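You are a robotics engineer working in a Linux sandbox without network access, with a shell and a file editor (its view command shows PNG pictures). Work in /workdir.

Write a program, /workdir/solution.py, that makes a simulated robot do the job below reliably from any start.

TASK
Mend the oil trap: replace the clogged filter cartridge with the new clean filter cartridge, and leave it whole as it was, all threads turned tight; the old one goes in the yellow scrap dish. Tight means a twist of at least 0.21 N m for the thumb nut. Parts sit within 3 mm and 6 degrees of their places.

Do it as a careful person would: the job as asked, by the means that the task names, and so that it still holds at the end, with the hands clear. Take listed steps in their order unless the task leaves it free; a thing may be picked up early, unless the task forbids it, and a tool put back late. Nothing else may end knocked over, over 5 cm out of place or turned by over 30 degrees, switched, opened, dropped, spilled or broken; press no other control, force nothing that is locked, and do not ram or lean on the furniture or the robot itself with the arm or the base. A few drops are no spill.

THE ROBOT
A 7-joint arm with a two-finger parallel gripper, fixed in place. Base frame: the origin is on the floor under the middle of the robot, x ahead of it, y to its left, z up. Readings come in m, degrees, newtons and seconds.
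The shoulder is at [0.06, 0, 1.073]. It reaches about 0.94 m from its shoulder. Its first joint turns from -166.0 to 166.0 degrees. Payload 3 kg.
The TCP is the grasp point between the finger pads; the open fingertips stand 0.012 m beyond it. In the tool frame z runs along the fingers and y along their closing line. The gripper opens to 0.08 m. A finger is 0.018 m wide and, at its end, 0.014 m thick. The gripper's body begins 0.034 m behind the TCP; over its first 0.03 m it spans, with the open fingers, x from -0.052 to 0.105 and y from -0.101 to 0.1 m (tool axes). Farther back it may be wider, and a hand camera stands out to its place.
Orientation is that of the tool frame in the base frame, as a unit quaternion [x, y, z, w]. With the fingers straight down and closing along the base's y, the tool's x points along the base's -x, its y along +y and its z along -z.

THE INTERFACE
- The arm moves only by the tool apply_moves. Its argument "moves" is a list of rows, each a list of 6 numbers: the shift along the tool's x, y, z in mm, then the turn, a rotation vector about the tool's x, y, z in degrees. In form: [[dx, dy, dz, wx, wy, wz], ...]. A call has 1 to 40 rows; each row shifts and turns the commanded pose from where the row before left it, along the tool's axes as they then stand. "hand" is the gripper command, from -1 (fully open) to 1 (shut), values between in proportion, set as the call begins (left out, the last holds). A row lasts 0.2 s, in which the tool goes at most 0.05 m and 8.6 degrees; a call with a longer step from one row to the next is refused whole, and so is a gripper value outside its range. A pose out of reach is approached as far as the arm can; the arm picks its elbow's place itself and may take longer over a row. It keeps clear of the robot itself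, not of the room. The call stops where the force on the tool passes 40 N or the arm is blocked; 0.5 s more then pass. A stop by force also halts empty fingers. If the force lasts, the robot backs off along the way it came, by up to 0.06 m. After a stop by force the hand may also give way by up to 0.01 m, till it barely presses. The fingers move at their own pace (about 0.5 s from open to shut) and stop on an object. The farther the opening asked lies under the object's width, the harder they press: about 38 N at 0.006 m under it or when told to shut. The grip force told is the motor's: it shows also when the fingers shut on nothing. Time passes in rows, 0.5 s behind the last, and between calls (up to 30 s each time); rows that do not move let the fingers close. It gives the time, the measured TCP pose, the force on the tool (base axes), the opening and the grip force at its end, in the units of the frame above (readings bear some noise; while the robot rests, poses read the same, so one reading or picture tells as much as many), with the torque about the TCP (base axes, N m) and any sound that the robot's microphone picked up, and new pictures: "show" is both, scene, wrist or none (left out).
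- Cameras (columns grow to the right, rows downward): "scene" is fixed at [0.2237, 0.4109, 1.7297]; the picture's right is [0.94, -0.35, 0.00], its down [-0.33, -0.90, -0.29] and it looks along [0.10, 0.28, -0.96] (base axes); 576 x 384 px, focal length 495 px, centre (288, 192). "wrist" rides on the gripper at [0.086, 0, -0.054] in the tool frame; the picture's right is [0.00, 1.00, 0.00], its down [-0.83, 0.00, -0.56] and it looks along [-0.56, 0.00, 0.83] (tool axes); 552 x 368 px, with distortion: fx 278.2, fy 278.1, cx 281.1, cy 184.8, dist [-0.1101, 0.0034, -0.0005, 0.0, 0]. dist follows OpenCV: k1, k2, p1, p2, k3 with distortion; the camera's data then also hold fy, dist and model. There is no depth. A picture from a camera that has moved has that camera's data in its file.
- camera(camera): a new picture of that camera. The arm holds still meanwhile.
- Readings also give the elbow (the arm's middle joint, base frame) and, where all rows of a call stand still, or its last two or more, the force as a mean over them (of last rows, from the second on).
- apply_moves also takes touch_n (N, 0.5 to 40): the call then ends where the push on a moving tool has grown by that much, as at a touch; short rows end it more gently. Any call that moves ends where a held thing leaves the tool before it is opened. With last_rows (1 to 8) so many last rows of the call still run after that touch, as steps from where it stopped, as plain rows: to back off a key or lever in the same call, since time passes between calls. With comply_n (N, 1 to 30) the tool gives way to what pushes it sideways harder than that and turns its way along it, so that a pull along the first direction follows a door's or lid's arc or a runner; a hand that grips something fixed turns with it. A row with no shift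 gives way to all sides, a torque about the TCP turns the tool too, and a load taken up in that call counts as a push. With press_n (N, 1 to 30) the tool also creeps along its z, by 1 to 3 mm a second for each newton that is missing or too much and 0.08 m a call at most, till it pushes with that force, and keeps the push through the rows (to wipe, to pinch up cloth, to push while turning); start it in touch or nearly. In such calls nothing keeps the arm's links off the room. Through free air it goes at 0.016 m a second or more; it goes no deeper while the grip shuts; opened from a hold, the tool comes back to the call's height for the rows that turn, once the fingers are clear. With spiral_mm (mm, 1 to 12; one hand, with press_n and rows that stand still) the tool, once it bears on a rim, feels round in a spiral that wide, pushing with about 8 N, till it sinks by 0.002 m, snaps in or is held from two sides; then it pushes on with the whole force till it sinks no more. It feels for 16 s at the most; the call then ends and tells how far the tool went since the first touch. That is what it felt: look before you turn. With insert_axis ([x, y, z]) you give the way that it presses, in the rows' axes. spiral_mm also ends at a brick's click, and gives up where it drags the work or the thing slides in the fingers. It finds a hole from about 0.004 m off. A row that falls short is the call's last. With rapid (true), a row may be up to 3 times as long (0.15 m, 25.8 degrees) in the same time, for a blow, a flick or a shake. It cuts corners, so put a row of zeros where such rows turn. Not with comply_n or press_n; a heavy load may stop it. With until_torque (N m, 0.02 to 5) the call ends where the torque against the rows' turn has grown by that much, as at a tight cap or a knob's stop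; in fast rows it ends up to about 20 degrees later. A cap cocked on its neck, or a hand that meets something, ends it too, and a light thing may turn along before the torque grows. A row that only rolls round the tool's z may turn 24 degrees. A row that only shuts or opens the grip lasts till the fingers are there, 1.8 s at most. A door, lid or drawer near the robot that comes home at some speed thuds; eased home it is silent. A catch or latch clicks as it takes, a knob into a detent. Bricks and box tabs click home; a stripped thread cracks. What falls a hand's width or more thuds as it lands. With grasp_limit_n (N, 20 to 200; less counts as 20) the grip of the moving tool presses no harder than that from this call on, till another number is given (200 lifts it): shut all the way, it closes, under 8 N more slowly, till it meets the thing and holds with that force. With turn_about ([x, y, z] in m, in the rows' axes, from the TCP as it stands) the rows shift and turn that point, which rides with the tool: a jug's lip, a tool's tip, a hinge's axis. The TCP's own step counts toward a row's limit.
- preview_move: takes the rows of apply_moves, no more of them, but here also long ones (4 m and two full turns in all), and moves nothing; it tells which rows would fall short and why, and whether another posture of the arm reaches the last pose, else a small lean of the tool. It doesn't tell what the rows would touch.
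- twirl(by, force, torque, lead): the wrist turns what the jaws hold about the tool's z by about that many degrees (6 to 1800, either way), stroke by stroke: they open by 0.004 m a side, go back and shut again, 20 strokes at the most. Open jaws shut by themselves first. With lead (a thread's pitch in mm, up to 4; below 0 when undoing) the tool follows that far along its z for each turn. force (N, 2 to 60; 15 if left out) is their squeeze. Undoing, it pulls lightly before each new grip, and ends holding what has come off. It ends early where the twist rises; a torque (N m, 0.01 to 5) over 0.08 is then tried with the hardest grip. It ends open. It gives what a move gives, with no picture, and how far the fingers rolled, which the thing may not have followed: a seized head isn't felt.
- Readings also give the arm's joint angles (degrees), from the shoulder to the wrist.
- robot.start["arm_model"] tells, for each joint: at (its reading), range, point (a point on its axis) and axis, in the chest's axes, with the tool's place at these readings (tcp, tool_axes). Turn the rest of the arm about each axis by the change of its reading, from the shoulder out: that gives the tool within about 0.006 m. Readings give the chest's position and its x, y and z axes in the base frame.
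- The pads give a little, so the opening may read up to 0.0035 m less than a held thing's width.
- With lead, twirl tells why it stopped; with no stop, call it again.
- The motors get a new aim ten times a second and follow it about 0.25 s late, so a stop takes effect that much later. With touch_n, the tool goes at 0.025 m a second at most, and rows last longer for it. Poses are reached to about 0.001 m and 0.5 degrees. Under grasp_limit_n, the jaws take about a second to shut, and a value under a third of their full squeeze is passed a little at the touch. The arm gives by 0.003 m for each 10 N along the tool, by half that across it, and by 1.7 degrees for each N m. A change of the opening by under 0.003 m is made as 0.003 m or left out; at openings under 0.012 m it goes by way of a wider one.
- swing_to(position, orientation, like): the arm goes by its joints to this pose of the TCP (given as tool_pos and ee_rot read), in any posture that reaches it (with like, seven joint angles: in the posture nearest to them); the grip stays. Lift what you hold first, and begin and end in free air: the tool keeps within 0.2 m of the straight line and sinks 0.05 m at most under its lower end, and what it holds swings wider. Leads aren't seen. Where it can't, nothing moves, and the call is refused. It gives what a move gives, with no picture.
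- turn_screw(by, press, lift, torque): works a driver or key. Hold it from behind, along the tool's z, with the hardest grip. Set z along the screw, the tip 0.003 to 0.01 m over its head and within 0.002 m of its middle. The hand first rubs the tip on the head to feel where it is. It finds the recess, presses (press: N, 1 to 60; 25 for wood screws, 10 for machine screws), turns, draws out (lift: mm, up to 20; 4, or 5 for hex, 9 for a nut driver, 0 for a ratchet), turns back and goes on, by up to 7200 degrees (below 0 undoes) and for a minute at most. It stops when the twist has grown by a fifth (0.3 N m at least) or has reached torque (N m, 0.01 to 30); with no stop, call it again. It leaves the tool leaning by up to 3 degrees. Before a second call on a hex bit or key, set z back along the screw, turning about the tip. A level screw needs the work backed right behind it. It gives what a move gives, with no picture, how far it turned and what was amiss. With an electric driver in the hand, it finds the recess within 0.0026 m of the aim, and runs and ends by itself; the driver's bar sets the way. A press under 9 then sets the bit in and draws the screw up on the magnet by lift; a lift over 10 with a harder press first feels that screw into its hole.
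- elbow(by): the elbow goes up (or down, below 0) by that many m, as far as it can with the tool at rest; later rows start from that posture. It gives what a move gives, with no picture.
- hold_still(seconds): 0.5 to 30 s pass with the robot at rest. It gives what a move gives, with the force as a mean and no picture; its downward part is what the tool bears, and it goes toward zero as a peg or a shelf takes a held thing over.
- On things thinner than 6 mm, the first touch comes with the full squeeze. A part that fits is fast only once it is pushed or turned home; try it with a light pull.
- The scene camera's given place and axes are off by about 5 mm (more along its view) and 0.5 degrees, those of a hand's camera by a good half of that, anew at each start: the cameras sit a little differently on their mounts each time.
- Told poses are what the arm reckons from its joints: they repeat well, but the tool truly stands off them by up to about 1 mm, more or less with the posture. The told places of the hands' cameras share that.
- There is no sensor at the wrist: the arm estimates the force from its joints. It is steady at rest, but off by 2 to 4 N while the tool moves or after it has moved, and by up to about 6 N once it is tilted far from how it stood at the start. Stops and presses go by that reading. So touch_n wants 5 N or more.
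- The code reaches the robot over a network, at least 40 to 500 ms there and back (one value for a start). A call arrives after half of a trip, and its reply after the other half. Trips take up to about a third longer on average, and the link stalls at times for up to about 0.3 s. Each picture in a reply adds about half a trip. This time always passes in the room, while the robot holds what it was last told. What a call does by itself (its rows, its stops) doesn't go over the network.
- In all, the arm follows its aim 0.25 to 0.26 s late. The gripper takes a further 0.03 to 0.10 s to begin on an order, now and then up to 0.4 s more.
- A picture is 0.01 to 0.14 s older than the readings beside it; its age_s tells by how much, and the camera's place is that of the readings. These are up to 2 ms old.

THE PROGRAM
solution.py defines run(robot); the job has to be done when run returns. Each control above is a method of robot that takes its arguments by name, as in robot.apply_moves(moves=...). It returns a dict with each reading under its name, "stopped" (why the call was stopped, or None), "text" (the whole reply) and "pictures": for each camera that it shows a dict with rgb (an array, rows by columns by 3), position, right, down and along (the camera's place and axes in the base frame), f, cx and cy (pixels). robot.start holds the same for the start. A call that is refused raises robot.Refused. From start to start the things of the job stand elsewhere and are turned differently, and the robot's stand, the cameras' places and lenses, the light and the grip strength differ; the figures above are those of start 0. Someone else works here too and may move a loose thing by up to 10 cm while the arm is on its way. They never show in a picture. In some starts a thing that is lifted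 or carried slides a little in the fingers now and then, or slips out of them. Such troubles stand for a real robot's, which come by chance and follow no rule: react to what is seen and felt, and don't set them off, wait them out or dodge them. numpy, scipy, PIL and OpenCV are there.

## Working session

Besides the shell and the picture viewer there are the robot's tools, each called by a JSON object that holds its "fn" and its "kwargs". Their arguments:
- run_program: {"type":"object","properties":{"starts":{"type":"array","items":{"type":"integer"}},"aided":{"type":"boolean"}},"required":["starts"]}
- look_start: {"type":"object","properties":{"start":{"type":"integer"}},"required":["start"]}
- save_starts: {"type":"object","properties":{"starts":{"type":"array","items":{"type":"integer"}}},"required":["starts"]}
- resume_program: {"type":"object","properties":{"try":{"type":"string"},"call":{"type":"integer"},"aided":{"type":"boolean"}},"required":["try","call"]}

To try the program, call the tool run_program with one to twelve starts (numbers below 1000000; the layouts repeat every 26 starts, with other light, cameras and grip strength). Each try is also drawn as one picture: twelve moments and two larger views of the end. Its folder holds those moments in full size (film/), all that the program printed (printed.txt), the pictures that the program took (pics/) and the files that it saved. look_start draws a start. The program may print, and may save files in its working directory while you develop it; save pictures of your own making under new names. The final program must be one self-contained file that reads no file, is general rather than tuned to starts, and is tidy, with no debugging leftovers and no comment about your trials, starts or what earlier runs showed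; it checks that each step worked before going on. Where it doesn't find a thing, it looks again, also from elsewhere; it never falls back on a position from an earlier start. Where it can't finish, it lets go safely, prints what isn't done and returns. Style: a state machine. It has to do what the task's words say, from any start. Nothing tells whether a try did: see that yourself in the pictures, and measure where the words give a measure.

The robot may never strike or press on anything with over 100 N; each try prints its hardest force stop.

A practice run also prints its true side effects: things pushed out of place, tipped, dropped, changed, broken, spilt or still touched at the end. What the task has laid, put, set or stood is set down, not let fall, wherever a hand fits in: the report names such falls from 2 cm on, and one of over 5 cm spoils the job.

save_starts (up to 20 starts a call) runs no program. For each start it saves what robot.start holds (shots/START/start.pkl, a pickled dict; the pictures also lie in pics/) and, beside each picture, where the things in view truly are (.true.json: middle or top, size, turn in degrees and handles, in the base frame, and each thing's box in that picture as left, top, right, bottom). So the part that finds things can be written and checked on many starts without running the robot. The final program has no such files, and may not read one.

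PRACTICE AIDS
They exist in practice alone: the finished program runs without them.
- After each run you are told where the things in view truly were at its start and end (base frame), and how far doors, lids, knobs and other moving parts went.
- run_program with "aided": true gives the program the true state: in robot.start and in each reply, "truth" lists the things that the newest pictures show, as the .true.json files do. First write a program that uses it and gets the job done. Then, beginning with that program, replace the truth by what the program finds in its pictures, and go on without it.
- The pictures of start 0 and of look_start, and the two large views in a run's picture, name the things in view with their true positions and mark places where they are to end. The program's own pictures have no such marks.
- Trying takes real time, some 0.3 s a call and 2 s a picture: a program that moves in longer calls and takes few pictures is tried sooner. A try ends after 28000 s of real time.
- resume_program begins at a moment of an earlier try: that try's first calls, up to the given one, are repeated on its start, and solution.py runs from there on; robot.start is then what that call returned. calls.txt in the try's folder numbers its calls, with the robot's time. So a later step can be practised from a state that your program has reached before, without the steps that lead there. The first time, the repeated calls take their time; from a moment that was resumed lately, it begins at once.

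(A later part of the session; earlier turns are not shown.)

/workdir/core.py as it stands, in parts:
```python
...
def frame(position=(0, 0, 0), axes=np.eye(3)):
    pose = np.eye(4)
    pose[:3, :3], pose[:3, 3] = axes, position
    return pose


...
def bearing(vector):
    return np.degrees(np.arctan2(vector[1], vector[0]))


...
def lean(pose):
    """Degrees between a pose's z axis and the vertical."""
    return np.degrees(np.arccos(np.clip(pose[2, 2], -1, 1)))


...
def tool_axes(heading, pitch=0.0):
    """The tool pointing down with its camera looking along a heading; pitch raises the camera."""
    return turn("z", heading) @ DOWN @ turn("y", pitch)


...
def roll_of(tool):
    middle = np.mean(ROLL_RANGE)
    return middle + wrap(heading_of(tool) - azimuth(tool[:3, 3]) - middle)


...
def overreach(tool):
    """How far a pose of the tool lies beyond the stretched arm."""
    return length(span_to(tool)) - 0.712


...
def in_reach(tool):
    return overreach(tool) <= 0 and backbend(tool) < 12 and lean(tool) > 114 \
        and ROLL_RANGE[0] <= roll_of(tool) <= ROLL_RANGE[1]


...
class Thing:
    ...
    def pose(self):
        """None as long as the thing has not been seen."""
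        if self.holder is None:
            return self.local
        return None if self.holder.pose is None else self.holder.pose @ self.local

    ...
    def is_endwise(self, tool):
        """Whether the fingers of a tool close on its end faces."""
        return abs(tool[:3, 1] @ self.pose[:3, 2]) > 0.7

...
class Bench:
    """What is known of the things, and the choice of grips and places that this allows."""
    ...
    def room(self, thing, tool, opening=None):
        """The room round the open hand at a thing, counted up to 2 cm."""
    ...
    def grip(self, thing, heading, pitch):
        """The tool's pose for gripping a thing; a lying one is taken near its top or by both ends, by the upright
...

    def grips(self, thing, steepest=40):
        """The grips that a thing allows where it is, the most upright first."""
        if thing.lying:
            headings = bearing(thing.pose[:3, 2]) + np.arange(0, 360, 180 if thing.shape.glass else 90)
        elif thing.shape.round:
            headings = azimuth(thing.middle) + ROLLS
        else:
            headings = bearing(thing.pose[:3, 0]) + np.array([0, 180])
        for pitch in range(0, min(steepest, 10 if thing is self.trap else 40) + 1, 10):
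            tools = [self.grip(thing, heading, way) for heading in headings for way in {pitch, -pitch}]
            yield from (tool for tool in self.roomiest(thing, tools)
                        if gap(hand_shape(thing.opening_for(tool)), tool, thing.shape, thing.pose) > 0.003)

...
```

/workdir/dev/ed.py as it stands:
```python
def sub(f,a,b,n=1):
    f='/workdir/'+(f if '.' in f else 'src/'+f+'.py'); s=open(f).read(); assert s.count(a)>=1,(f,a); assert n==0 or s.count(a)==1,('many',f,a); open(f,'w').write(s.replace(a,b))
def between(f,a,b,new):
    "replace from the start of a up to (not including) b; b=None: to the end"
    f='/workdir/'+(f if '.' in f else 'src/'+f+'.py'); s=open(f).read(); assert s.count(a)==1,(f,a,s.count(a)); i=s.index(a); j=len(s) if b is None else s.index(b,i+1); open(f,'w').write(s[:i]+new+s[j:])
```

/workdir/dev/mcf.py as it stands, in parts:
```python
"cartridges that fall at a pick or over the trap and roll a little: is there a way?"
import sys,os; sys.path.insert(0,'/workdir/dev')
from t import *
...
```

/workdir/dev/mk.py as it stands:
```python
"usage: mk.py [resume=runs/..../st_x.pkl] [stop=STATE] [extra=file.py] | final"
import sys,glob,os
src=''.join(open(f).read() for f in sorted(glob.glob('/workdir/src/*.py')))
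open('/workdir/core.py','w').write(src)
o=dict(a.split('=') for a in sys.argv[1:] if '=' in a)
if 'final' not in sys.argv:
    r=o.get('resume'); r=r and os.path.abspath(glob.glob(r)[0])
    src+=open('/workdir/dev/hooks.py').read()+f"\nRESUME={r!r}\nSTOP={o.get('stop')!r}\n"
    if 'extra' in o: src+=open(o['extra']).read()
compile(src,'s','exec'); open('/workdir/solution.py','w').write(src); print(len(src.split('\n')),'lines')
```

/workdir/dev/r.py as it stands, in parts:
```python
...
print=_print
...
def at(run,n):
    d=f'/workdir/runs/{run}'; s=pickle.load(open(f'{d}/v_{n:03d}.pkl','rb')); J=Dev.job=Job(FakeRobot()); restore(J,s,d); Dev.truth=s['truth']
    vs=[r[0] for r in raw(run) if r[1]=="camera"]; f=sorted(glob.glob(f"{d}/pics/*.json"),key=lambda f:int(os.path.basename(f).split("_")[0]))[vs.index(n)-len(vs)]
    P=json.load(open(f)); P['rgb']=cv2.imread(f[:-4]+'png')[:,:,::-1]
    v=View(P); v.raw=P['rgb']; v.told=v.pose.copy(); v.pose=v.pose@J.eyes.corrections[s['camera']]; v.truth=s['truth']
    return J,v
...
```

{"fn": "resume_program", "kwargs": {"try": "049_start315", "call": 225, "aided": true}}

```text
start 315: the program ran to its end; ended at 575 s after 52 calls; force stops 0; side effects: none; picture: runs/052_start315/film.png
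truly, at the start (base frame, m): oil trap base middle [0.286, 0.556, 0.787], turned -1.0 degrees; clean filter cartridge middle [0.468, 0.573, 0.753], turned 62.0 degrees; trap bowl middle [0.286, 0.556, 0.788], turned -1.0 degrees; clamp bar middle [0.286, 0.556, 0.827], turned -1.0 degrees; thumb nut middle [0.23, 0.557, 0.84], turned -1.0 degrees; thumb nut middle [0.342, 0.555, 0.84], turned -1.0 degrees; clogged filter cartridge middle [0.286, 0.556, 0.78], turned -1.0 degrees; yellow scrap dish top [0.18, 0.689, 0.732], turned 2.0 degrees
truly, at the end (base frame, m): oil trap base middle [0.285, 0.557, 0.787], turned -2.0 degrees; clean filter cartridge middle [0.285, 0.557, 0.78], turned 105.0 degrees; trap bowl middle [0.286, 0.556, 0.788], turned 116.0 degrees; clamp bar middle [0.211, 0.392, 0.726], turned 1.0 degrees; thumb nut middle [0.161, 0.484, 0.735], turned -50.0 degrees; thumb nut middle [0.571, 0.494, 0.735], turned 177.0 degrees; clogged filter cartridge middle [0.177, 0.689, 0.757], turned 11.0 degrees; yellow scrap dish top [0.18, 0.689, 0.732], turned 2.0 degrees; parts board middle [0.372, 0.615, 0.727], turned 2.0 degrees; scrap dish middle [0.18, 0.689, 0.74], turned 2.0 degrees; oil trap leaflet middle [0.323, 0.915, 0.853], turned 2.0 degrees; purple face towel middle [-0.076, 0.7, 0.743], its own corners [[-0.154, 0.628, 0.728], [0.003, 0.622, 0.739], [-0.005, 0.764, 0.753], [-0.132, 0.716, 0.763]], 29% lying open; white towel dish middle [-0.075, 0.7, 0.74], turned 0.0 degrees; yellow toner plug middle [0.684, 0.642, 0.726], turned -180.0 degrees
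calls 277 sim 575s real 171s cpu 8s
```

```bash
cd /workdir && W=170 dev/lg 052_start315 225 280; python3 dev/mk.py resume=runs/049_start318/st_201_*.pkl stop=FIT_CLEAN 2>/dev/null || ls runs/049_start318/st_* | tail -12 | tr '\n' ' '
```

```text
[225 0] ===== RECOVER
[226 454] !! TRUE bowl in hand [ 0.4 -0.4 -0.5 179.8] [0.286, 0.556, 0.902] 180 -72.0
[226 454] ===== TURN_BOWL
[228 456] see_held bowl None [] err [-0.3 0.8 0.1] tilt 0.1/180 tool-err [-0.8 -0.3 -0.1] local [-0.6 -0.3 49.7]
[230 465] lower bowl above -0.2 err [-0.1 -0.7 -0.2] tilt 0.2/180 tool-err [0.4 0.5 0.2] local [-0.6 -0.3 49.7]
[233 468] spot bowl 1.40 [1.4] err [-0.6 1.1 -0. ] tilt 0.0/180
[233 468] let_go bowl err [-0.6 1.1 -0. ] tilt 0.0/180
[236 475] spot bowl 1.16 [1.16] err [-0.7 1.4 0. ] tilt 0.0/180
[239 484] clasp bowl w 0.0562 err [-0.5 1.2 0. ] tilt 0.0/180 tool-err [0.4 1. 0.7] local [-42. -0.2 23.7]
[241 492] see_held bowl None [] err [ 2. -0.9 0.1] tilt 90.0/90 tool-err [-2. 0.2 1. ] local [16.2 0. -7.4]
[243 501] lower bowl above -1.5 err [ 0.5 -1. -0.4] tilt 89.9/90 tool-err [-0.6 -0.6 0.8] local [16.2 0. -7.4]
[246 504] spot bowl 1.72 [1.72] err [-0.3 -0.9 1. ] tilt 90.0/90
[246 504] let_go bowl err [-0.3 -0.9 1. ] tilt 90.0/90
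[246 504] ===== FIT_BOWL
[249 511] spot bowl 1.07 [1.07] err [-0.8 -0.5 1. ] tilt 90.0/90
[252 521] clasp bowl w 0.0562 err [-0.9 0.5 1. ] tilt 90.0/90 tool-err [-1.3 0. -0.4] local [-43.2 -0. 24.6]
[255 530] see_held bowl None [] err [ 0.2 -0. 0.1] tilt 0.2/0 tool-err [ 0. -0. -0.2] local [-43.2 -0. 24.6]
[257 539] lower bowl above 0.3 err [0.7 0.6 0.3] tilt 0.1/0 tool-err [-0. 0.7 -0.8] local [-43.2 -0. 24.6]
[260 542] spot bowl 1.14 [1.14] err [0. 0.1 0. ]
[260 542] let_go bowl err [0. 0.1 0. ]
[263 549] spot bowl 1.18 [1.18] err [0.3 0.1 0. ]
[266 558] clasp bowl w 0.0577 err [0.4 0.1 0. ] tilt 0.0/1 tool-err [-0. -0.4 0. ] local [-0.5 0.2 48.5]
[268 561] see_held bowl None [] err [-0.2 -0.8 0. ] tilt 0.2/1 tool-err [ 0.3 0.8 -0. ] local [-0.5 0.2 48.5]
[268 561] spot oil trap 1.21 [1.21] err [ 0.4 -1. -0.5] dyaw 0.6
[271 567] see_held bowl None [] err [ 0.1 -0.7 0.1] tilt 0.2/1 tool-err [ 0.5 0.5 -0.1] local [-0.5 0.2 48.5]
[271 567] spot oil trap 1.17 [1.17] err [ 0.7 -1.3 -0.5] dyaw 0.6
[273 571] lower bowl above -0.4 err [-0.1 -0.1 -0.4] tilt 0.5/0 tool-err [0. 0.1 0.4] local [-0.5 0.2 48.5]
[277 575] spot oil trap 1.20 [1.2] err [ 0.4 -1.4 -0.5] dyaw 0.6
[277 575] see_seated bowl True [1.62] err [-0.6 -0.4 0. ]
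[277 575] let_go bowl err [-0.6 -0.4 0. ]
[277 575] PRINT calls 277 sim 575s real 171s cpu 8s
runs/049_start318/st_131_LIFT_BAR.pkl runs/049_start318/st_146_LIFT_BOWL.pkl runs/049_start318/st_160_SCRAP_CLOGGED.pkl runs/049_start318/st_172_RECOVER.pkl runs/049_start318/st_177_SCRAP_CLOGGED.pkl runs/049_start318/st_208_RECOVER.pkl runs/049_start318/st_212_SCRAP_CLOGGED.pkl runs/049_start318/st_219_RECOVER.pkl runs/049_start318/st_223_SCRAP_CLOGGED.pkl runs/049_start318/st_230_RECOVER.pkl runs/049_start318/st_234_SCRAP_CLOGGED.pkl runs/049_start318/st_239_GIVE_UP.pkl 
```

```bash
cd /workdir && cat > /tmp/x.py <<'E'

_grips=Bench.grips
def grips(s,thing,steepest=40):
    g=_grips(s,thing,steepest)
    return (t for t in g if thing.is_endwise(t) and lean(t)<155) if thing.lying else g
Bench.grips=grips
E
python3 dev/mk.py resume=runs/049_start318/st_212_*.pkl stop=FIT_CLEAN extra=/tmp/x.py
```

```text
2099 lines
```

{"fn": "resume_program", "kwargs": {"try": "049_start318", "call": 212, "aided": true}}

```text
start 318: the program ran to its end; ended at 597 s after 53 calls; force stops 0; side effects: none; picture: runs/053_start318/film.png
truly, at the start (base frame, m): oil trap base middle [0.455, 0.636, 0.787], turned 13.0 degrees; clean filter cartridge middle [0.465, 0.477, 0.753], turned 121.0 degrees; trap bowl middle [0.455, 0.636, 0.788], turned 13.0 degrees; clamp bar middle [0.455, 0.636, 0.827], turned 13.0 degrees; thumb nut middle [0.4, 0.623, 0.84], turned 13.0 degrees; thumb nut middle [0.51, 0.648, 0.84], turned 13.0 degrees; clogged filter cartridge middle [0.455, 0.636, 0.78], turned 13.0 degrees; yellow scrap dish top [0.195, 0.552, 0.732], turned -101.0 degrees; parts board middle [0.344, 0.551, 0.727], turned 5.0 degrees
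truly, at the end (base frame, m): oil trap base middle [0.457, 0.635, 0.787], turned 14.0 degrees; clean filter cartridge middle [0.465, 0.477, 0.753], turned 121.0 degrees; trap bowl middle [0.354, 0.512, 0.761], turned 16.0 degrees; clamp bar middle [0.515, 0.362, 0.726], turned 0.0 degrees; thumb nut middle [0.295, 0.655, 0.735], turned 135.0 degrees; thumb nut middle [0.275, 0.433, 0.735], turned -95.0 degrees; clogged filter cartridge middle [0.195, 0.553, 0.757], turned 74.0 degrees; yellow scrap dish top [0.195, 0.552, 0.732], turned -101.0 degrees; scrap dish middle [0.195, 0.552, 0.74], turned -101.0 degrees; parts board middle [0.344, 0.552, 0.727], turned 5.0 degrees; oil trap leaflet middle [0.282, 0.875, 0.853], turned 3.0 degrees; purple face towel middle [-0.126, 0.65, 0.743], its own corners [[-0.204, 0.578, 0.728], [-0.047, 0.572, 0.739], [-0.055, 0.714, 0.753], [-0.182, 0.666, 0.763]], 29% lying open; white towel dish middle [-0.125, 0.65, 0.74], turned 0.0 degrees
Trying to put the clogged cartridge in the scrap dish: something is in the way of the hand.
calls 265 sim 596s real 139s cpu 9s
```

```bash
cd /workdir && W=170 dev/lg 053_start318 212 320
```

```text
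[212 0] ===== SCRAP_CLOGGED
[215 465] spot clogged cartridge 1.28 [1.28] err [0. 0.6 0.9] tilt 90.0/90
[219 474] PRINT Trying to put the clogged cartridge in the scrap dish: something is in the way of the hand.
[219 474] ===== RECOVER
[223 490] ===== SCRAP_CLOGGED
[226 494] spot clogged cartridge 1.22 [1.22] err [0.3 0.3 0.9] tilt 90.0/90
[230 505] clasp clogged cartridge w 0.0501 err [-0.1 0.2 0.9] tilt 90.0/90 tool-err [ 0.3 0. -0.9] local [ 1.1 -25. 2.3]
[232 515] see_held clogged cartridge None [0.98, 1.33, 1.33] err [-0.7 0.4 -0.2] tilt 89.8/90 tool-err [-0.5 -0.7 -0. ] local [ 0.8 -24.7 2.4]
[234 524] lower clogged cartridge above -0.5 err [ 0.3 -0. 0.5] tilt 90.0/90 tool-err [ 0.4 0.1 -0.3] local [ 0.8 -24.7 2.4]
[237 528] spot clogged cartridge 1.21 [1.21] err [0.9 0.9 0.9] tilt 90.0/90
[237 528] let_go clogged cartridge err [0.9 0.9 0.9] tilt 90.0/90
[240 534] spot clogged cartridge 1.12 [1.12] err [0.8 0.9 0.9] tilt 90.0/90
[244 544] clasp clogged cartridge w 0.0365 err [-0.3 0.2 0.9] tilt 90.0/90 tool-err [-0.8 0.2 -0.6] local [-29.2 -0.2 17.7]
[245 552] !! TRUE clogged cartridge in hand [ 0.3 -0.1 0.5 178.9] [0.195, 0.423, 0.892] 179 70.0
[246 552] see_held clogged cartridge None [1.2, 1.44, 1.44] err [ 0.3 0.2 -1. ] tilt 0.1/179 tool-err [-0.7 -0. 0.8] local [-29.1 -0.7 17.7]
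[248 561] lower clogged cartridge above -0.4 err [-0.8 0.4 -0.4] tilt 0.2/180 tool-err [-0.6 -0.7 -0.3] local [-29.1 -0.7 17.7]
[251 564] spot clogged cartridge 1.51 [1.51] err [-0. 0.2 -0. ] tilt 0.0/180
[251 564] let_go clogged cartridge err [-0. 0.2 -0. ] tilt 0.0/180
[254 571] spot clogged cartridge 1.40 [1.4] err [ 0. 0.5 -0. ] tilt 0.0/180
[258 581] clasp clogged cartridge w 0.037 err [ 0.1 0.2 -0. ] tilt 0.0/180 tool-err [-0.1 -0.1 -0. ] local [-0.2 -0.1 41.9]
[260 584] see_held clogged cartridge None [1.04, 1.12, 1.12] err [-0.4 0.3 0.3] tilt 0.8/179 tool-err [-0.4 0.2 -0.3] local [ 0.2 0. 41.8]
[260 584] spot scrap dish 1.10 [1.1] err [0.4 0.5 0. ] tilt 0.0/None dyaw 0.6
[262 593] lower clogged cartridge above 0.1 err [-0.4 -0.5 0.1] tilt 0.3/180 tool-err [ 0.2 0.6 -0.1] local [ 0.2 0. 41.8]
[265 596] spot clogged cartridge 1.32 [1.32] err [-0.1 0.4 0. ] tilt 0.0/180
[265 596] let_go clogged cartridge err [-0.1 0.4 0. ] tilt 0.0/180
[265 596] PRINT calls 265 sim 596s real 139s cpu 9s
```

```bash
cd /workdir && cat > /tmp/e.py <<'E'
import sys; sys.path.insert(0,'/workdir/dev')
from ed import *
sub('f_bench','def grips(self, thing, steepest=40):','def grips(self, thing, steepest=60):')
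sub('f_bench','range(0, min(steepest, 10 if thing is self.trap else 40) + 1, 10)','range(0, (10 if thing is self.trap else steepest) + 1, 10)')
E
python3 /tmp/e.py; cat > /tmp/t.py <<'E'
exec(open('/workdir/dev/r.py').read())
for z in (0.75,0.77):
  for p in (0,20,40,50,60):
    rs=[r for r in np.arange(0.4,1,0.005) if in_reach(frame((0.06+r,0,z),tool_axes(0,p)))]; print(z,p,rs[0],rs[-1])
E
python3 /tmp/t.py; (timeout 560 python3 dev/mcf.py 2 4 7 > /tmp/m1 2>&1 &  timeout 560 python3 dev/mcf.py 13 19 22 > /tmp/m2 2>&1; wait); cat /tmp/m1 /tmp/m2
```

```text
0.75 0 0.4 0.7900000000000004
0.75 20 0.4 0.7150000000000003
0.75 40 0.4 0.6350000000000002
0.75 50 0.4 0.5950000000000002
0.75 60 0.4 0.5600000000000002
0.77 0 0.4 0.7900000000000004
0.77 20 0.4 0.7150000000000003
0.77 40 0.4 0.6400000000000002
0.77 50 0.4 0.6000000000000002
0.77 60 0.4 0.5650000000000002
2 far RSRlll old SXP new llSllS bowl SXSll  54s
4 far llRlRS old lll new lSSSlS bowl SSSlS  54s
7 far SRRRRS old lXd new Xdldld bowl SllSl  47s
{'R': 8, 'S': 19, 'l': 24, 'X': 4, 'P': 1, 'd': 4}
13 old ddR new PRdSPl bowl lSlSl  51s
19 far RRldRd old llR new dlllll bowl SllSS  52s
22 far RRdRRR old RRR new llSPSX bowl lSSSl  39s
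{'d': 7, 'R': 14, 'P': 3, 'S': 11, 'l': 18, 'X': 1}
```

```bash
cd /workdir && cat > /tmp/t.py <<'E'
exec(open('/workdir/dev/r.py').read())
for z in (0.75,0.77):
  for p in (0,20,30,40,50,60):
    rs=[r for r in np.arange(0.4,1,0.005) if in_reach(frame((0.06+r,0,z),tool_axes(0,-p)))]; print(z,p,'%.3f %.3f'%(rs[0],rs[-1]))
J,v=at('049_start319',29); b=J.bench; th=b.clean
for h in (0,90,180,270):
  print(h,[(p,round(b.room(th,g)*1e3),round(overreach(g)*1e3),round(roll_of(g))) for p in (-60,-50,-40,-30,30,40,50,60) for g in [b.grip(th,bearing(th.pose[:3,2])+h,p)] if overreach(g)<0.03])
E
python3 /tmp/t.py
```

```text
0.75 0 0.400 0.790
0.75 20 0.445 0.845
0.75 30 0.575 0.865
0.75 40 0.690 0.875
0.75 50 0.780 0.875
0.75 60 0.845 0.870
0.77 0 0.400 0.790
0.77 20 0.420 0.850
0.77 30 0.560 0.870
0.77 40 0.680 0.880
0.77 50 0.780 0.885
0.77 60 0.845 0.875
0 [(-60, -46, 28, 59), (-50, -28, 28, 59)]
90 [(30, -17, 6, 149), (40, -35, -6, 149), (50, -45, -12, 149), (60, -56, -14, 149)]
180 [(50, -4, 28, -121), (60, -8, 28, -121)]
270 [(-60, -56, -14, -31), (-50, -45, -12, -31), (-40, -35, -6, -31), (-30, -17, 6, -31)]
```

```bash
cd /workdir && sed -i 's/steepest=60/steepest=40/' src/f_bench.py && python3 dev/mk.py && rm -rf /tmp/src_054 && cp -r src /tmp/src_054
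```

```text
2093 lines
```

{"fn": "run_program", "kwargs": {"starts": [324,325,326,327,328,329,330,331,332,333,334,335], "aided": true}}

```text
start 324: the program ran to its end; ended at 790 s after 400 calls; force stops 0; side effects: none; picture: runs/054_start324/film.png
truly, at the start (base frame, m): oil trap base middle [0.783, 0.106, 0.787], turned -42.0 degrees; clean filter cartridge middle [0.764, -0.023, 0.753], turned 145.0 degrees; trap bowl middle [0.783, 0.106, 0.788], turned -42.0 degrees; clamp bar middle [0.783, 0.106, 0.827], turned -42.0 degrees; thumb nut middle [0.742, 0.144, 0.84], turned -42.0 degrees; thumb nut middle [0.825, 0.069, 0.84], turned -42.0 degrees; clogged filter cartridge middle [0.783, 0.106, 0.78], turned -42.0 degrees; yellow scrap dish top [0.603, 0.283, 0.732], turned -110.0 degrees; parts board middle [0.639, 0.164, 0.727], turned -45.0 degrees; scrap dish middle [0.603, 0.283, 0.74], turned -110.0 degrees
truly, at the end (base frame, m): oil trap base middle [0.784, 0.106, 0.787], turned -42.0 degrees; clean filter cartridge middle [0.784, 0.106, 0.78], turned 96.0 degrees; trap bowl middle [0.784, 0.105, 0.788], turned 8.0 degrees; clamp bar middle [0.784, 0.106, 0.827], turned -42.0 degrees; thumb nut middle [0.742, 0.144, 0.84], turned 177.0 degrees; thumb nut middle [0.825, 0.068, 0.84], turned -166.0 degrees; clogged filter cartridge middle [0.605, 0.284, 0.757], turned -23.0 degrees; yellow scrap dish top [0.603, 0.283, 0.732], turned -110.0 degrees; parts board middle [0.639, 0.164, 0.727], turned -45.0 degrees; scrap dish middle [0.603, 0.283, 0.74], turned -110.0 degrees; yellow toner plug middle [0.867, -0.03, 0.726], turned 135.0 degrees; yellow toner plug middle [0.925, -0.003, 0.726], turned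 135.0 degrees; purple toner plug middle [0.897, -0.06, 0.726], turned 135.0 degrees; oil trap leaflet middle [0.854, 0.398, 0.853], turned -43.0 degrees; purple toner plug middle [0.955, -0.033, 0.726], turned 135.0 degrees; red toner plug middle [0.927, -0.09, 0.726], turned 135.0 degrees
The oil trap is mended, and the clogged cartridge is in the scrap dish.
calls 400 sim 790s real 1314s cpu 46s

start 325: the program ran to its end; ended at 855 s after 383 calls; force stops 0; side effects: none; picture: runs/054_start325/film.png
truly, at the start (base frame, m): oil trap base middle [0.456, 0.605, 0.787], turned -7.0 degrees; clean filter cartridge middle [0.607, 0.562, 0.753], turned 125.0 degrees; trap bowl middle [0.456, 0.605, 0.788], turned -7.0 degrees; clamp bar middle [0.456, 0.605, 0.827], turned -7.0 degrees; thumb nut middle [0.401, 0.612, 0.84], turned -7.0 degrees; thumb nut middle [0.512, 0.598, 0.84], turned -7.0 degrees; clogged filter cartridge middle [0.456, 0.605, 0.78], turned -7.0 degrees; yellow scrap dish top [0.251, 0.696, 0.732], turned -4.0 degrees; scrap dish middle [0.251, 0.696, 0.74], turned -4.0 degrees; purple face towel middle [-0.026, 0.7, 0.743], its own corners [[-0.104, 0.628, 0.728], [0.053, 0.622, 0.739], [0.045, 0.764, 0.753], [-0.082, 0.716, 0.763]], 29% lying open; white towel dish middle [-0.025, 0.7, 0.74], turned 0.0 degrees; parts board middle [0.435, 0.602, 0.727], turned -4.0 degrees
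truly, at the end (base frame, m): oil trap base middle [0.456, 0.605, 0.787], turned -7.0 degrees; clean filter cartridge middle [0.456, 0.605, 0.78], turned 155.0 degrees; trap bowl middle [0.456, 0.605, 0.788], turned 23.0 degrees; clamp bar middle [0.456, 0.605, 0.827], turned -7.0 degrees; thumb nut middle [0.401, 0.612, 0.84], turned -160.0 degrees; thumb nut middle [0.512, 0.598, 0.84], turned 44.0 degrees; clogged filter cartridge middle [0.25, 0.695, 0.757], turned 10.0 degrees; yellow scrap dish top [0.251, 0.696, 0.732], turned -4.0 degrees; parts board middle [0.435, 0.602, 0.727], turned -4.0 degrees; scrap dish middle [0.251, 0.696, 0.74], turned -4.0 degrees; oil trap leaflet middle [0.398, 0.92, 0.853], turned 3.0 degrees; yellow toner plug middle [0.734, 0.642, 0.726], turned -180.0 degrees
The oil trap is mended, and the clogged cartridge is in the scrap dish.
calls 383 sim 854s real 1321s cpu 41s

start 326: the program ran to its end; ended at 817 s after 424 calls; force stops 0; side effects: none; picture: runs/054_start326/film.png
truly, at the start (base frame, m): oil trap base middle [0.289, 0.762, 0.787], turned 25.0 degrees; clean filter cartridge middle [0.465, 0.68, 0.753], turned 125.0 degrees; trap bowl middle [0.289, 0.762, 0.788], turned 25.0 degrees; clamp bar middle [0.289, 0.762, 0.827], turned 25.0 degrees; thumb nut middle [0.238, 0.738, 0.84], turned 25.0 degrees; thumb nut middle [0.34, 0.785, 0.84], turned 25.0 degrees; clogged filter cartridge middle [0.289, 0.762, 0.78], turned 25.0 degrees; yellow scrap dish top [0.07, 0.785, 0.732], turned 0.0 degrees; parts board middle [0.26, 0.705, 0.727], turned 0.0 degrees; scrap dish middle [0.07, 0.785, 0.74], turned 0.0 degrees
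truly, at the end (base frame, m): oil trap base middle [0.289, 0.762, 0.787], turned 25.0 degrees; clean filter cartridge middle [0.289, 0.762, 0.78], turned 84.0 degrees; trap bowl middle [0.29, 0.762, 0.788], turned -46.0 degrees; clamp bar middle [0.29, 0.762, 0.827], turned 25.0 degrees; thumb nut middle [0.238, 0.739, 0.84], turned -160.0 degrees; thumb nut middle [0.34, 0.785, 0.841], turned 3.0 degrees; clogged filter cartridge middle [0.07, 0.784, 0.757], turned 26.0 degrees; yellow scrap dish top [0.07, 0.785, 0.732], turned 0.0 degrees; parts board middle [0.26, 0.705, 0.727], turned 0.0 degrees; scrap dish middle [0.07, 0.785, 0.74], turned 0.0 degrees; oil trap leaflet middle [0.261, 1.017, 0.853], turned 4.0 degrees; yellow toner plug middle [0.584, 0.742, 0.726], turned -180.0 degrees
The oil trap is mended, and the clogged cartridge is in the scrap dish.
calls 424 sim 816s real 1299s cpu 43s

start 327: the program ran to its end; ended at 733 s after 388 calls; force stops 0; side effects: none; picture: runs/054_start327/film.png
truly, at the start (base frame, m): oil trap base middle [0.358, 0.683, 0.787], turned -14.0 degrees; clean filter cartridge middle [0.287, 0.541, 0.753], turned -119.0 degrees; trap bowl middle [0.358, 0.683, 0.788], turned -14.0 degrees; clamp bar middle [0.358, 0.683, 0.827], turned -14.0 degrees; thumb nut middle [0.304, 0.697, 0.84], turned -14.0 degrees; thumb nut middle [0.412, 0.669, 0.84], turned -14.0 degrees; clogged filter cartridge middle [0.358, 0.683, 0.78], turned -14.0 degrees; yellow scrap dish top [0.158, 0.685, 0.732], turned 171.0 degrees
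truly, at the end (base frame, m): oil trap base middle [0.357, 0.683, 0.787], turned -15.0 degrees; clean filter cartridge middle [0.357, 0.683, 0.78], turned -60.0 degrees; trap bowl middle [0.358, 0.682, 0.788], turned 5.0 degrees; clamp bar middle [0.358, 0.682, 0.827], turned -15.0 degrees; thumb nut middle [0.303, 0.697, 0.84], turned 177.0 degrees; thumb nut middle [0.411, 0.668, 0.84], turned -148.0 degrees; clogged filter cartridge middle [0.159, 0.686, 0.757], turned 1.0 degrees; yellow scrap dish top [0.158, 0.685, 0.732], turned 171.0 degrees; parts board middle [0.262, 0.613, 0.727], turned -2.0 degrees; scrap dish middle [0.158, 0.685, 0.74], turned 171.0 degrees; oil trap leaflet middle [0.272, 0.932, 0.853], turned 4.0 degrees; yellow toner plug middle [0.584, 0.642, 0.726], turned -180.0 degrees; yellow toner plug middle [0.605, 0.702, 0.726], turned -180.0 degrees; purple toner plug middle [0.627, 0.642, 0.726], turned -180.0 degrees; purple toner plug middle [0.648, 0.702, 0.726], turned -180.0 degrees
The oil trap is mended, and the clogged cartridge is in the scrap dish.
calls 388 sim 733s real 1200s cpu 43s

start 328: the program ran to its end; ended at 805 s after 392 calls; force stops 0; side effects: none; picture: runs/054_start328/film.png
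truly, at the start (base frame, m): oil trap base middle [0.271, 0.58, 0.787], turned 6.0 degrees; clean filter cartridge middle [0.487, 0.657, 0.753], turned -83.0 degrees; trap bowl middle [0.271, 0.58, 0.788], turned 6.0 degrees; clamp bar middle [0.271, 0.58, 0.827], turned 6.0 degrees; thumb nut middle [0.216, 0.574, 0.84], turned 6.0 degrees; thumb nut middle [0.327, 0.586, 0.84], turned 6.0 degrees; clogged filter cartridge middle [0.271, 0.58, 0.78], turned 6.0 degrees; yellow scrap dish top [0.129, 0.736, 0.732], turned -1.0 degrees; scrap dish middle [0.129, 0.736, 0.74], turned -1.0 degrees; parts board middle [0.318, 0.652, 0.727], turned -1.0 degrees; purple face towel middle [-0.126, 0.75, 0.743], its own corners [[-0.204, 0.678, 0.728], [-0.047, 0.672, 0.739], [-0.055, 0.814, 0.753], [-0.182, 0.766, 0.763]], 29% lying open; white towel dish middle [-0.125, 0.75, 0.74], turned 0.0 degrees
truly, at the end (base frame, m): oil trap base middle [0.272, 0.579, 0.787], turned 5.0 degrees; clean filter cartridge middle [0.272, 0.58, 0.78], turned -40.0 degrees; trap bowl middle [0.272, 0.58, 0.788], turned -65.0 degrees; clamp bar middle [0.271, 0.58, 0.827], turned 5.0 degrees; thumb nut middle [0.216, 0.574, 0.84], turned -143.0 degrees; thumb nut middle [0.328, 0.585, 0.84], turned 14.0 degrees; clogged filter cartridge middle [0.131, 0.737, 0.757], turned 21.0 degrees; yellow scrap dish top [0.13, 0.736, 0.732], turned -1.0 degrees; parts board middle [0.318, 0.652, 0.727], turned -1.0 degrees; scrap dish middle [0.13, 0.736, 0.74], turned -1.0 degrees
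The oil trap is mended, and the clogged cartridge is in the scrap dish.
calls 392 sim 804s real 1293s cpu 39s

start 329: the program ran to its end; ended at 853 s after 457 calls; force stops 0; side effects: none; picture: runs/054_start329/film.png
truly, at the start (base frame, m): oil trap base middle [0.339, 0.714, 0.787], turned 27.0 degrees; clean filter cartridge middle [0.589, 0.585, 0.753], turned 166.0 degrees; trap bowl middle [0.339, 0.714, 0.788], turned 27.0 degrees; clamp bar middle [0.339, 0.714, 0.827], turned 27.0 degrees; thumb nut middle [0.289, 0.688, 0.84], turned 27.0 degrees; thumb nut middle [0.389, 0.739, 0.84], turned 27.0 degrees; clogged filter cartridge middle [0.339, 0.714, 0.78], turned 27.0 degrees; yellow scrap dish top [0.145, 0.722, 0.732], turned 4.0 degrees; parts board middle [0.34, 0.656, 0.727], turned 4.0 degrees; scrap dish middle [0.145, 0.722, 0.74], turned 4.0 degrees
truly, at the end (base frame, m): oil trap base middle [0.34, 0.714, 0.787], turned 27.0 degrees; clean filter cartridge middle [0.34, 0.714, 0.78], turned -118.0 degrees; trap bowl middle [0.34, 0.714, 0.788], turned 63.0 degrees; clamp bar middle [0.34, 0.713, 0.827], turned 27.0 degrees; thumb nut middle [0.29, 0.688, 0.84], turned -126.0 degrees; thumb nut middle [0.389, 0.74, 0.84], turned -97.0 degrees; clogged filter cartridge middle [0.145, 0.723, 0.757], turned 8.0 degrees; yellow scrap dish top [0.145, 0.722, 0.732], turned 4.0 degrees; parts board middle [0.34, 0.656, 0.727], turned 4.0 degrees; scrap dish middle [0.145, 0.722, 0.74], turned 4.0 degrees; oil trap leaflet middle [0.349, 0.977, 0.853], turned 3.0 degrees
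The oil trap is mended, and the clogged cartridge is in the scrap dish.
calls 457 sim 853s real 1399s cpu 54s

start 330: the program ran to its end; ended at 748 s after 398 calls; force stops 0; side effects: none; picture: runs/054_start330/film.png
truly, at the start (base frame, m): oil trap base middle [0.241, 0.7, 0.787], turned -29.0 degrees; clean filter cartridge middle [0.485, 0.679, 0.753], turned -95.0 degrees; trap bowl middle [0.241, 0.7, 0.788], turned -29.0 degrees; clamp bar middle [0.241, 0.7, 0.827], turned -29.0 degrees; thumb nut middle [0.192, 0.728, 0.84], turned -29.0 degrees; thumb nut middle [0.29, 0.673, 0.84], turned -29.0 degrees; clogged filter cartridge middle [0.241, 0.7, 0.78], turned -29.0 degrees; yellow scrap dish top [0.069, 0.846, 0.732], turned -2.0 degrees
truly, at the end (base frame, m): oil trap base middle [0.241, 0.699, 0.787], turned -29.0 degrees; clean filter cartridge middle [0.241, 0.699, 0.78], turned -86.0 degrees; trap bowl middle [0.241, 0.7, 0.788], turned -39.0 degrees; clamp bar middle [0.241, 0.7, 0.827], turned -29.0 degrees; thumb nut middle [0.192, 0.727, 0.84], turned -132.0 degrees; thumb nut middle [0.29, 0.672, 0.84], turned -148.0 degrees; clogged filter cartridge middle [0.072, 0.815, 0.757], turned -95.0 degrees; yellow scrap dish top [0.069, 0.846, 0.732], turned -2.0 degrees; parts board middle [0.256, 0.759, 0.727], turned -2.0 degrees; scrap dish middle [0.069, 0.846, 0.74], turned -2.0 degrees
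The oil trap is mended, and the clogged cartridge is in the scrap dish.
calls 398 sim 748s real 1212s cpu 44s

start 331: the program ran to its end; ended at 511 s after 233 calls; force stops 0; side effects: none; picture: runs/054_start331/film.png
truly, at the start (base frame, m): oil trap base middle [0.353, 0.68, 0.787], turned 37.0 degrees; clean filter cartridge middle [0.538, 0.717, 0.753], turned -4.0 degrees; trap bowl middle [0.353, 0.68, 0.788], turned 37.0 degrees; clamp bar middle [0.353, 0.68, 0.827], turned 37.0 degrees; thumb nut middle [0.309, 0.646, 0.84], turned 37.0 degrees; thumb nut middle [0.398, 0.713, 0.84], turned 37.0 degrees; clogged filter cartridge middle [0.353, 0.68, 0.78], turned 37.0 degrees; yellow scrap dish top [0.163, 0.798, 0.732], turned -4.0 degrees
truly, at the end (base frame, m): oil trap base middle [0.354, 0.679, 0.787], turned 37.0 degrees; clean filter cartridge middle [0.354, 0.679, 0.78], turned 7.0 degrees; trap bowl middle [0.355, 0.679, 0.788], turned 106.0 degrees; clamp bar middle [0.302, 0.572, 0.734], turned 15.0 degrees; thumb nut middle [0.118, 0.595, 0.735], turned -72.0 degrees; thumb nut middle [0.559, 0.565, 0.735], turned -93.0 degrees; clogged filter cartridge middle [0.163, 0.789, 0.757], turned 54.0 degrees; yellow scrap dish top [0.163, 0.798, 0.732], turned -4.0 degrees; parts board middle [0.346, 0.705, 0.727], turned -4.0 degrees; scrap dish middle [0.163, 0.798, 0.74], turned -4.0 degrees; oil trap leaflet middle [0.317, 1.002, 0.853], turned 4.0 degrees; yellow toner plug middle [0.684, 0.742, 0.726], turned -180.0 degrees
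Trying to take off the clamp bar: the arm did not get where it was sent (stopped in row 9: the held thing left the tool; the commanded pose is now the measured one).
Trying to fit the bowl: the arm did not get where it was sent (stopped in row 4: the held thing left the tool; the commanded pose is now the measured one).
Trying to fit the clamp bar: the hand cannot get at the clamp bar.
Trying to fit the clamp bar: the hand cannot get at the clamp bar.
Trying to fit the clamp bar: the hand cannot get at the clamp bar.
Trying to fit the clamp bar: the hand cannot get at the clamp bar.
Trying to fit the clamp bar: the hand cannot get at the clamp bar.
Not done: fit the clamp bar; screw on the thumb nuts; tighten the thumb nuts; put the trap back; check the work.
calls 233 sim 511s real 789s cpu 45s

start 332: the program ran to its end; ended at 778 s after 428 calls; force stops 0; side effects: none; picture: runs/054_start332/film.png
truly, at the start (base frame, m): oil trap base middle [0.457, 0.666, 0.787], turned 14.0 degrees; clean filter cartridge middle [0.555, 0.537, 0.753], turned 138.0 degrees; trap bowl middle [0.457, 0.666, 0.788], turned 14.0 degrees; clamp bar middle [0.457, 0.666, 0.827], turned 14.0 degrees; thumb nut middle [0.403, 0.652, 0.84], turned 14.0 degrees; thumb nut middle [0.511, 0.679, 0.84], turned 14.0 degrees; clogged filter cartridge middle [0.457, 0.666, 0.78], turned 14.0 degrees; yellow scrap dish top [0.229, 0.599, 0.732], turned -146.0 degrees; purple face towel middle [-0.126, 0.7, 0.743], its own corners [[-0.204, 0.628, 0.728], [-0.047, 0.622, 0.739], [-0.055, 0.764, 0.753], [-0.182, 0.716, 0.763]], 29% lying open; scrap dish middle [0.229, 0.599, 0.74], turned -146.0 degrees; white towel dish middle [-0.125, 0.7, 0.74], turned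 0.0 degrees
truly, at the end (base frame, m): oil trap base middle [0.458, 0.666, 0.787], turned 14.0 degrees; clean filter cartridge middle [0.458, 0.666, 0.78], turned -159.0 degrees; trap bowl middle [0.458, 0.667, 0.788], turned 60.0 degrees; clamp bar middle [0.457, 0.666, 0.827], turned 14.0 degrees; thumb nut middle [0.403, 0.652, 0.84], turned -148.0 degrees; thumb nut middle [0.512, 0.679, 0.84], turned -94.0 degrees; clogged filter cartridge middle [0.229, 0.601, 0.757], turned 29.0 degrees; yellow scrap dish top [0.229, 0.599, 0.732], turned -146.0 degrees; parts board middle [0.31, 0.605, 0.727], turned 0.0 degrees; scrap dish middle [0.229, 0.599, 0.74], turned -146.0 degrees; yellow toner plug middle [0.634, 0.642, 0.726], turned -180.0 degrees; yellow toner plug middle [0.655, 0.702, 0.726], turned -180.0 degrees; purple toner plug middle [0.677, 0.642, 0.726], turned -180.0 degrees; purple toner plug middle [0.698, 0.702, 0.726], turned -180.0 degrees; red toner plug middle [0.719, 0.642, 0.726], turned -180.0 degrees; oil trap leaflet middle [0.233, 0.936, 0.853], turned 17.0 degrees
Trying to fit the bowl: something is in the way of the hand.
The oil trap is mended, and the clogged cartridge is in the scrap dish.
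calls 428 sim 778s real 1280s cpu 45s

start 333: the program ran to its end; ended at 717 s after 391 calls; force stops 0; side effects: none; picture: runs/054_start333/film.png
truly, at the start (base frame, m): oil trap base middle [0.403, 0.566, 0.787], turned 14.0 degrees; clean filter cartridge middle [0.279, 0.454, 0.753], turned 54.0 degrees; trap bowl middle [0.403, 0.566, 0.788], turned 14.0 degrees; clamp bar middle [0.403, 0.566, 0.827], turned 14.0 degrees; thumb nut middle [0.349, 0.552, 0.84], turned 14.0 degrees; thumb nut middle [0.457, 0.579, 0.84], turned 14.0 degrees; clogged filter cartridge middle [0.403, 0.566, 0.78], turned 14.0 degrees; yellow scrap dish top [0.145, 0.456, 0.732], turned -16.0 degrees
truly, at the end (base frame, m): oil trap base middle [0.404, 0.565, 0.787], turned 13.0 degrees; clean filter cartridge middle [0.404, 0.565, 0.78], turned -2.0 degrees; trap bowl middle [0.404, 0.565, 0.788], turned 33.0 degrees; clamp bar middle [0.404, 0.565, 0.827], turned 13.0 degrees; thumb nut middle [0.349, 0.552, 0.84], turned -89.0 degrees; thumb nut middle [0.458, 0.578, 0.84], turned -59.0 degrees; clogged filter cartridge middle [0.147, 0.454, 0.757], turned 34.0 degrees; yellow scrap dish top [0.145, 0.456, 0.732], turned -16.0 degrees; parts board middle [0.276, 0.502, 0.727], turned 4.0 degrees; scrap dish middle [0.145, 0.456, 0.74], turned -16.0 degrees; yellow toner plug middle [0.584, 0.542, 0.726], turned -180.0 degrees; yellow toner plug middle [0.606, 0.602, 0.726], turned 180.0 degrees; purple toner plug middle [0.627, 0.542, 0.726], turned -180.0 degrees; purple toner plug middle [0.648, 0.602, 0.726], turned 180.0 degrees; oil trap leaflet middle [0.15, 0.803, 0.853], turned 4.0 degrees; red toner plug middle [0.669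, 0.542, 0.726], turned -180.0 degrees
The oil trap is mended, and the clogged cartridge is in the scrap dish.
calls 391 sim 717s real 1186s cpu 44s

start 334: the program ran to its end; ended at 842 s after 400 calls; force stops 0; side effects: none; picture: runs/054_start334/film.png
truly, at the start (base frame, m): oil trap base middle [0.42, 0.641, 0.787], turned -5.0 degrees; clean filter cartridge middle [0.612, 0.679, 0.753], turned -132.0 degrees; trap bowl middle [0.42, 0.641, 0.788], turned -5.0 degrees; clamp bar middle [0.42, 0.641, 0.827], turned -5.0 degrees; thumb nut middle [0.364, 0.647, 0.84], turned -5.0 degrees; thumb nut middle [0.476, 0.636, 0.84], turned -5.0 degrees; clogged filter cartridge middle [0.42, 0.641, 0.78], turned -5.0 degrees; yellow scrap dish top [0.332, 0.759, 0.732], turned -90.0 degrees; purple face towel middle [-0.026, 0.75, 0.743], its own corners [[-0.104, 0.678, 0.728], [0.053, 0.672, 0.739], [0.045, 0.814, 0.753], [-0.082, 0.766, 0.763]], 29% lying open; white towel dish middle [-0.025, 0.75, 0.74], turned 0.0 degrees
truly, at the end (base frame, m): oil trap base middle [0.421, 0.641, 0.787], turned -5.0 degrees; clean filter cartridge middle [0.42, 0.641, 0.78], turned -121.0 degrees; trap bowl middle [0.421, 0.641, 0.788], turned 26.0 degrees; clamp bar middle [0.421, 0.642, 0.827], turned -5.0 degrees; thumb nut middle [0.365, 0.646, 0.84], turned -54.0 degrees; thumb nut middle [0.476, 0.637, 0.84], turned -15.0 degrees; clogged filter cartridge middle [0.332, 0.758, 0.757], turned -65.0 degrees; yellow scrap dish top [0.332, 0.759, 0.732], turned -90.0 degrees; parts board middle [0.434, 0.67, 0.727], turned 0.0 degrees; scrap dish middle [0.332, 0.759, 0.74], turned -90.0 degrees
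The oil trap is mended, and the clogged cartridge is in the scrap dish.
calls 400 sim 841s real 1327s cpu 45s

start 335: the program ran to its end; ended at 863 s after 409 calls; force stops 0; side effects: none; picture: runs/054_start335/film.png
truly, at the start (base frame, m): oil trap base middle [0.379, 0.703, 0.787], turned -3.0 degrees; clean filter cartridge middle [0.477, 0.56, 0.753], turned -130.0 degrees; trap bowl middle [0.379, 0.703, 0.788], turned -3.0 degrees; clamp bar middle [0.379, 0.703, 0.827], turned -3.0 degrees; thumb nut middle [0.323, 0.706, 0.84], turned -3.0 degrees; thumb nut middle [0.435, 0.7, 0.84], turned -3.0 degrees; clogged filter cartridge middle [0.379, 0.703, 0.78], turned -3.0 degrees; yellow scrap dish top [0.186, 0.7, 0.732], turned -1.0 degrees; purple face towel middle [-0.076, 0.7, 0.743], its own corners [[-0.154, 0.628, 0.728], [0.003, 0.622, 0.739], [-0.005, 0.764, 0.753], [-0.132, 0.716, 0.763]], 29% lying open; white towel dish middle [-0.075, 0.7, 0.74], turned 0.0 degrees
truly, at the end (base frame, m): oil trap base middle [0.381, 0.701, 0.787], turned -4.0 degrees; clean filter cartridge middle [0.381, 0.701, 0.78], turned -87.0 degrees; trap bowl middle [0.38, 0.701, 0.788], turned 26.0 degrees; clamp bar middle [0.38, 0.701, 0.827], turned -4.0 degrees; thumb nut middle [0.325, 0.705, 0.84], turned -154.0 degrees; thumb nut middle [0.436, 0.697, 0.84], turned 143.0 degrees; clogged filter cartridge middle [0.188, 0.7, 0.757], turned 11.0 degrees; yellow scrap dish top [0.186, 0.7, 0.732], turned -1.0 degrees; parts board middle [0.374, 0.617, 0.727], turned -1.0 degrees; scrap dish middle [0.186, 0.7, 0.74], turned -1.0 degrees; oil trap leaflet middle [0.283, 0.924, 0.853], turned -7.0 degrees; yellow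 toner plug middle [0.684, 0.642, 0.726], turned -180.0 degrees
The oil trap is mended, and the clogged cartridge is in the scrap dish.
calls 409 sim 862s real 1335s cpu 44s
```

```bash
cd /workdir
W=170 dev/lg 054_start331 112 235 | grep -v "see_held\|let_go" | head -90
```

```text
[124 279] gauge second nut height 7.37 err [ 0. 0.3 -0.2] yaw 43.0
[135 306] lower second nut above 0.9 err [0.4 0.3 0.4] tilt 0.3/0 yaw -93.0 tool-err [-0.2 0.5 -0.4] local [-0.5 -0. 14.3]
[138 309] spot second nut 1.16 [1.16] err [0.1 0.6 0.5] yaw -93.0
[138 309] ===== LIFT_BAR
[141 314] spot oil trap 1.06 [1.06] err [ 0.8 1. -0.5] dyaw 0.3
[144 319] clasp clamp bar w 0.0251 err [0.7 0.1 0. ] dyaw 0.3 tool-err [-0.7 -0.3 -0. ] local [ 0.1 -0. 12.5]
[146 327] !! TRUE clamp bar in hand [-22.6 38.6 140.1 -0.5] [0.302, 0.572, 0.734] 0 15.0
[146 327] PRINT Trying to take off the clamp bar: the arm did not get where it was sent (stopped in row 9: the held thing left the tool; the commanded pose is now the mea
[146 327] ===== RECOVER
[147 328] !! TRUE clamp bar at rest [19.3 41.5 0. 0. ] [0.302, 0.572, 0.734] 0 15.0
[150 332] spot clamp bar 0.96 [0.2, 0.36, 0.96] err [1.4 1.3 0. ] dyaw 0.3
[150 332] seek clamp bar err [1.4 1.3 0. ] dyaw 0.3
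[151 334] ===== LIFT_BAR
[151 334] ===== LIFT_BOWL
[154 340] spot oil trap 1.19 [1.19] err [ 0.5 0.6 -0.5] dyaw 0.4
[157 347] clasp bowl w 0.0574 err [ 0.5 -0. -0. ] tool-err [ 0.5 0. -0. ] local [-0.3 0. 49.1]
[162 362] lower bowl above -0.0 err [ 0.1 0. -0. ] tilt 0.1/0 tool-err [ 0.1 -0.1 0. ] local [-0.3 0. 49.1]
[165 365] spot bowl 1.49 [1.49] err [-0. 0.6 0. ]
[165 365] ===== SCRAP_CLOGGED
[168 370] spot oil trap 1.15 [1.15] err [ 0.7 0.6 -0.5] dyaw 0.3
[171 377] clasp clogged cartridge w 0.0378 err [ 0.7 -0. 0. ] tool-err [ 0.7 0. -0. ] local [-0.5 0.1 41.6]
[174 383] spot scrap dish 1.06 [1.06] err [ 1.1 0.6 -0. ] tilt 0.0/None dyaw -0.5
[176 392] lower clogged cartridge above 0.2 err [0.3 0.4 0.2] tilt 0.1/0 tool-err [ 0.4 -0.2 -0.2] local [-0.8 0.5 41.6]
[179 396] spot clogged cartridge 1.19 [1.19] err [0.2 0.9 0. ]
[179 396] ===== FIT_CLEAN
[182 400] spot clean cartridge 1.38 [1.38] err [0.1 1.1 0. ]
[186 410] clasp clean cartridge w 0.0378 err [ 0.5 -0.4 -0. ] tool-err [ 0.6 -0.2 0. ] local [ 0.8 -0.1 41.3]
[188 414] spot oil trap 1.18 [1.18] err [ 0.7 0.8 -0.5] dyaw 0.4
[191 420] spot oil trap 1.18 [1.18] err [ 0.7 0.4 -0.5] dyaw 0.3
[193 424] lower clean cartridge above 0.4 err [0.6 0.5 0.4] tilt 0.1/0 tool-err [ 0.6 -0.5 -0.4] local [ 0.9 -0.4 41.1]
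[197 430] spot oil trap 1.19 [1.19] err [ 0.7 0.6 -0.5] dyaw 0.3
[197 430] see_seated clean cartridge True [1.37] err [0.7 0.6 0. ]
[197 430] ===== FIT_BOWL
[200 435] spot bowl 1.47 [1.47] err [0. 1.1 0. ]
[203 444] clasp bowl w 0.0562 err [0.3 1.2 0. ] tool-err [-1.1 -0.5 0. ] local [ 0.1 0.1 49. ]
[204 446] !! TRUE bowl in hand [ -0.9 3. 124.9 -0.4] [0.436, 0.586, 0.761] 0 29.0
[204 446] PRINT Trying to fit the bowl: the arm did not get where it was sent (stopped in row 4: the held thing left the tool; the commanded pose is now the measured one)
[204 446] ===== RECOVER
[205 447] !! TRUE bowl at rest [-3.5 -0.1 0. 0. ] [0.436, 0.586, 0.761] 0 29.0
[208 450] spot bowl 1.29 [1.29] err [ 1.3 0.5 -0. ]
[210 455] spot bowl 0.97 [0.97] err [0.4 1.4 0. ]
[210 455] seek bowl err [0.4 1.4 0. ]
[211 457] ===== FIT_BOWL
[214 461] spot bowl 1.50 [1.5] err [0. 0.7 0. ]
[217 470] clasp bowl w 0.056 err [-0.6 0.8 -0. ] tool-err [-0.9 0.4 0. ] local [-1.2 -0.1 49.7]
[219 474] spot oil trap 1.19 [1.19] err [ 0.8 0.8 -0.5] dyaw 0.4
[222 480] spot oil trap 1.19 [1.19] err [ 0.8 0.4 -0.5] dyaw 0.4
[224 484] lower bowl above -0.2 err [-0.5 -0. -0.2] tilt 0.2/0 tool-err [-0.5 0. 0.2] local [-1.2 -0.1 49.7]
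[227 487] spot oil trap 1.19 [1.19] err [ 0.7 0.4 -0.5] dyaw 0.3
[227 487] see_seated bowl True [1.3] err [-0.3 0.4 0. ]
[227 487] ===== FIT_BAR
[227 487] PRINT Trying to fit the clamp bar: the hand cannot get at the clamp bar.
[227 487] ===== RECOVER
[228 491] ===== FIT_BAR
[228 491] PRINT Trying to fit the clamp bar: the hand cannot get at the clamp bar.
[228 491] ===== RECOVER
[229 495] ===== FIT_BAR
[229 495] PRINT Trying to fit the clamp bar: the hand cannot get at the clamp bar.
[229 495] ===== RECOVER
[230 498] ===== FIT_BAR
[230 498] PRINT Trying to fit the clamp bar: the hand cannot get at the clamp bar.
[230 498] ===== RECOVER
[231 501] ===== FIT_BAR
[231 501] PRINT Trying to fit the clamp bar: the hand cannot get at the clamp bar.
[231 501] ===== GIVE_UP
[233 511] PRINT Not done: fit the clamp bar; screw on the nuts; tighten the thumb nuts; put the trap back; check the work.
[233 511] PRINT calls 233 sim 511s real 789s cpu 45s
```

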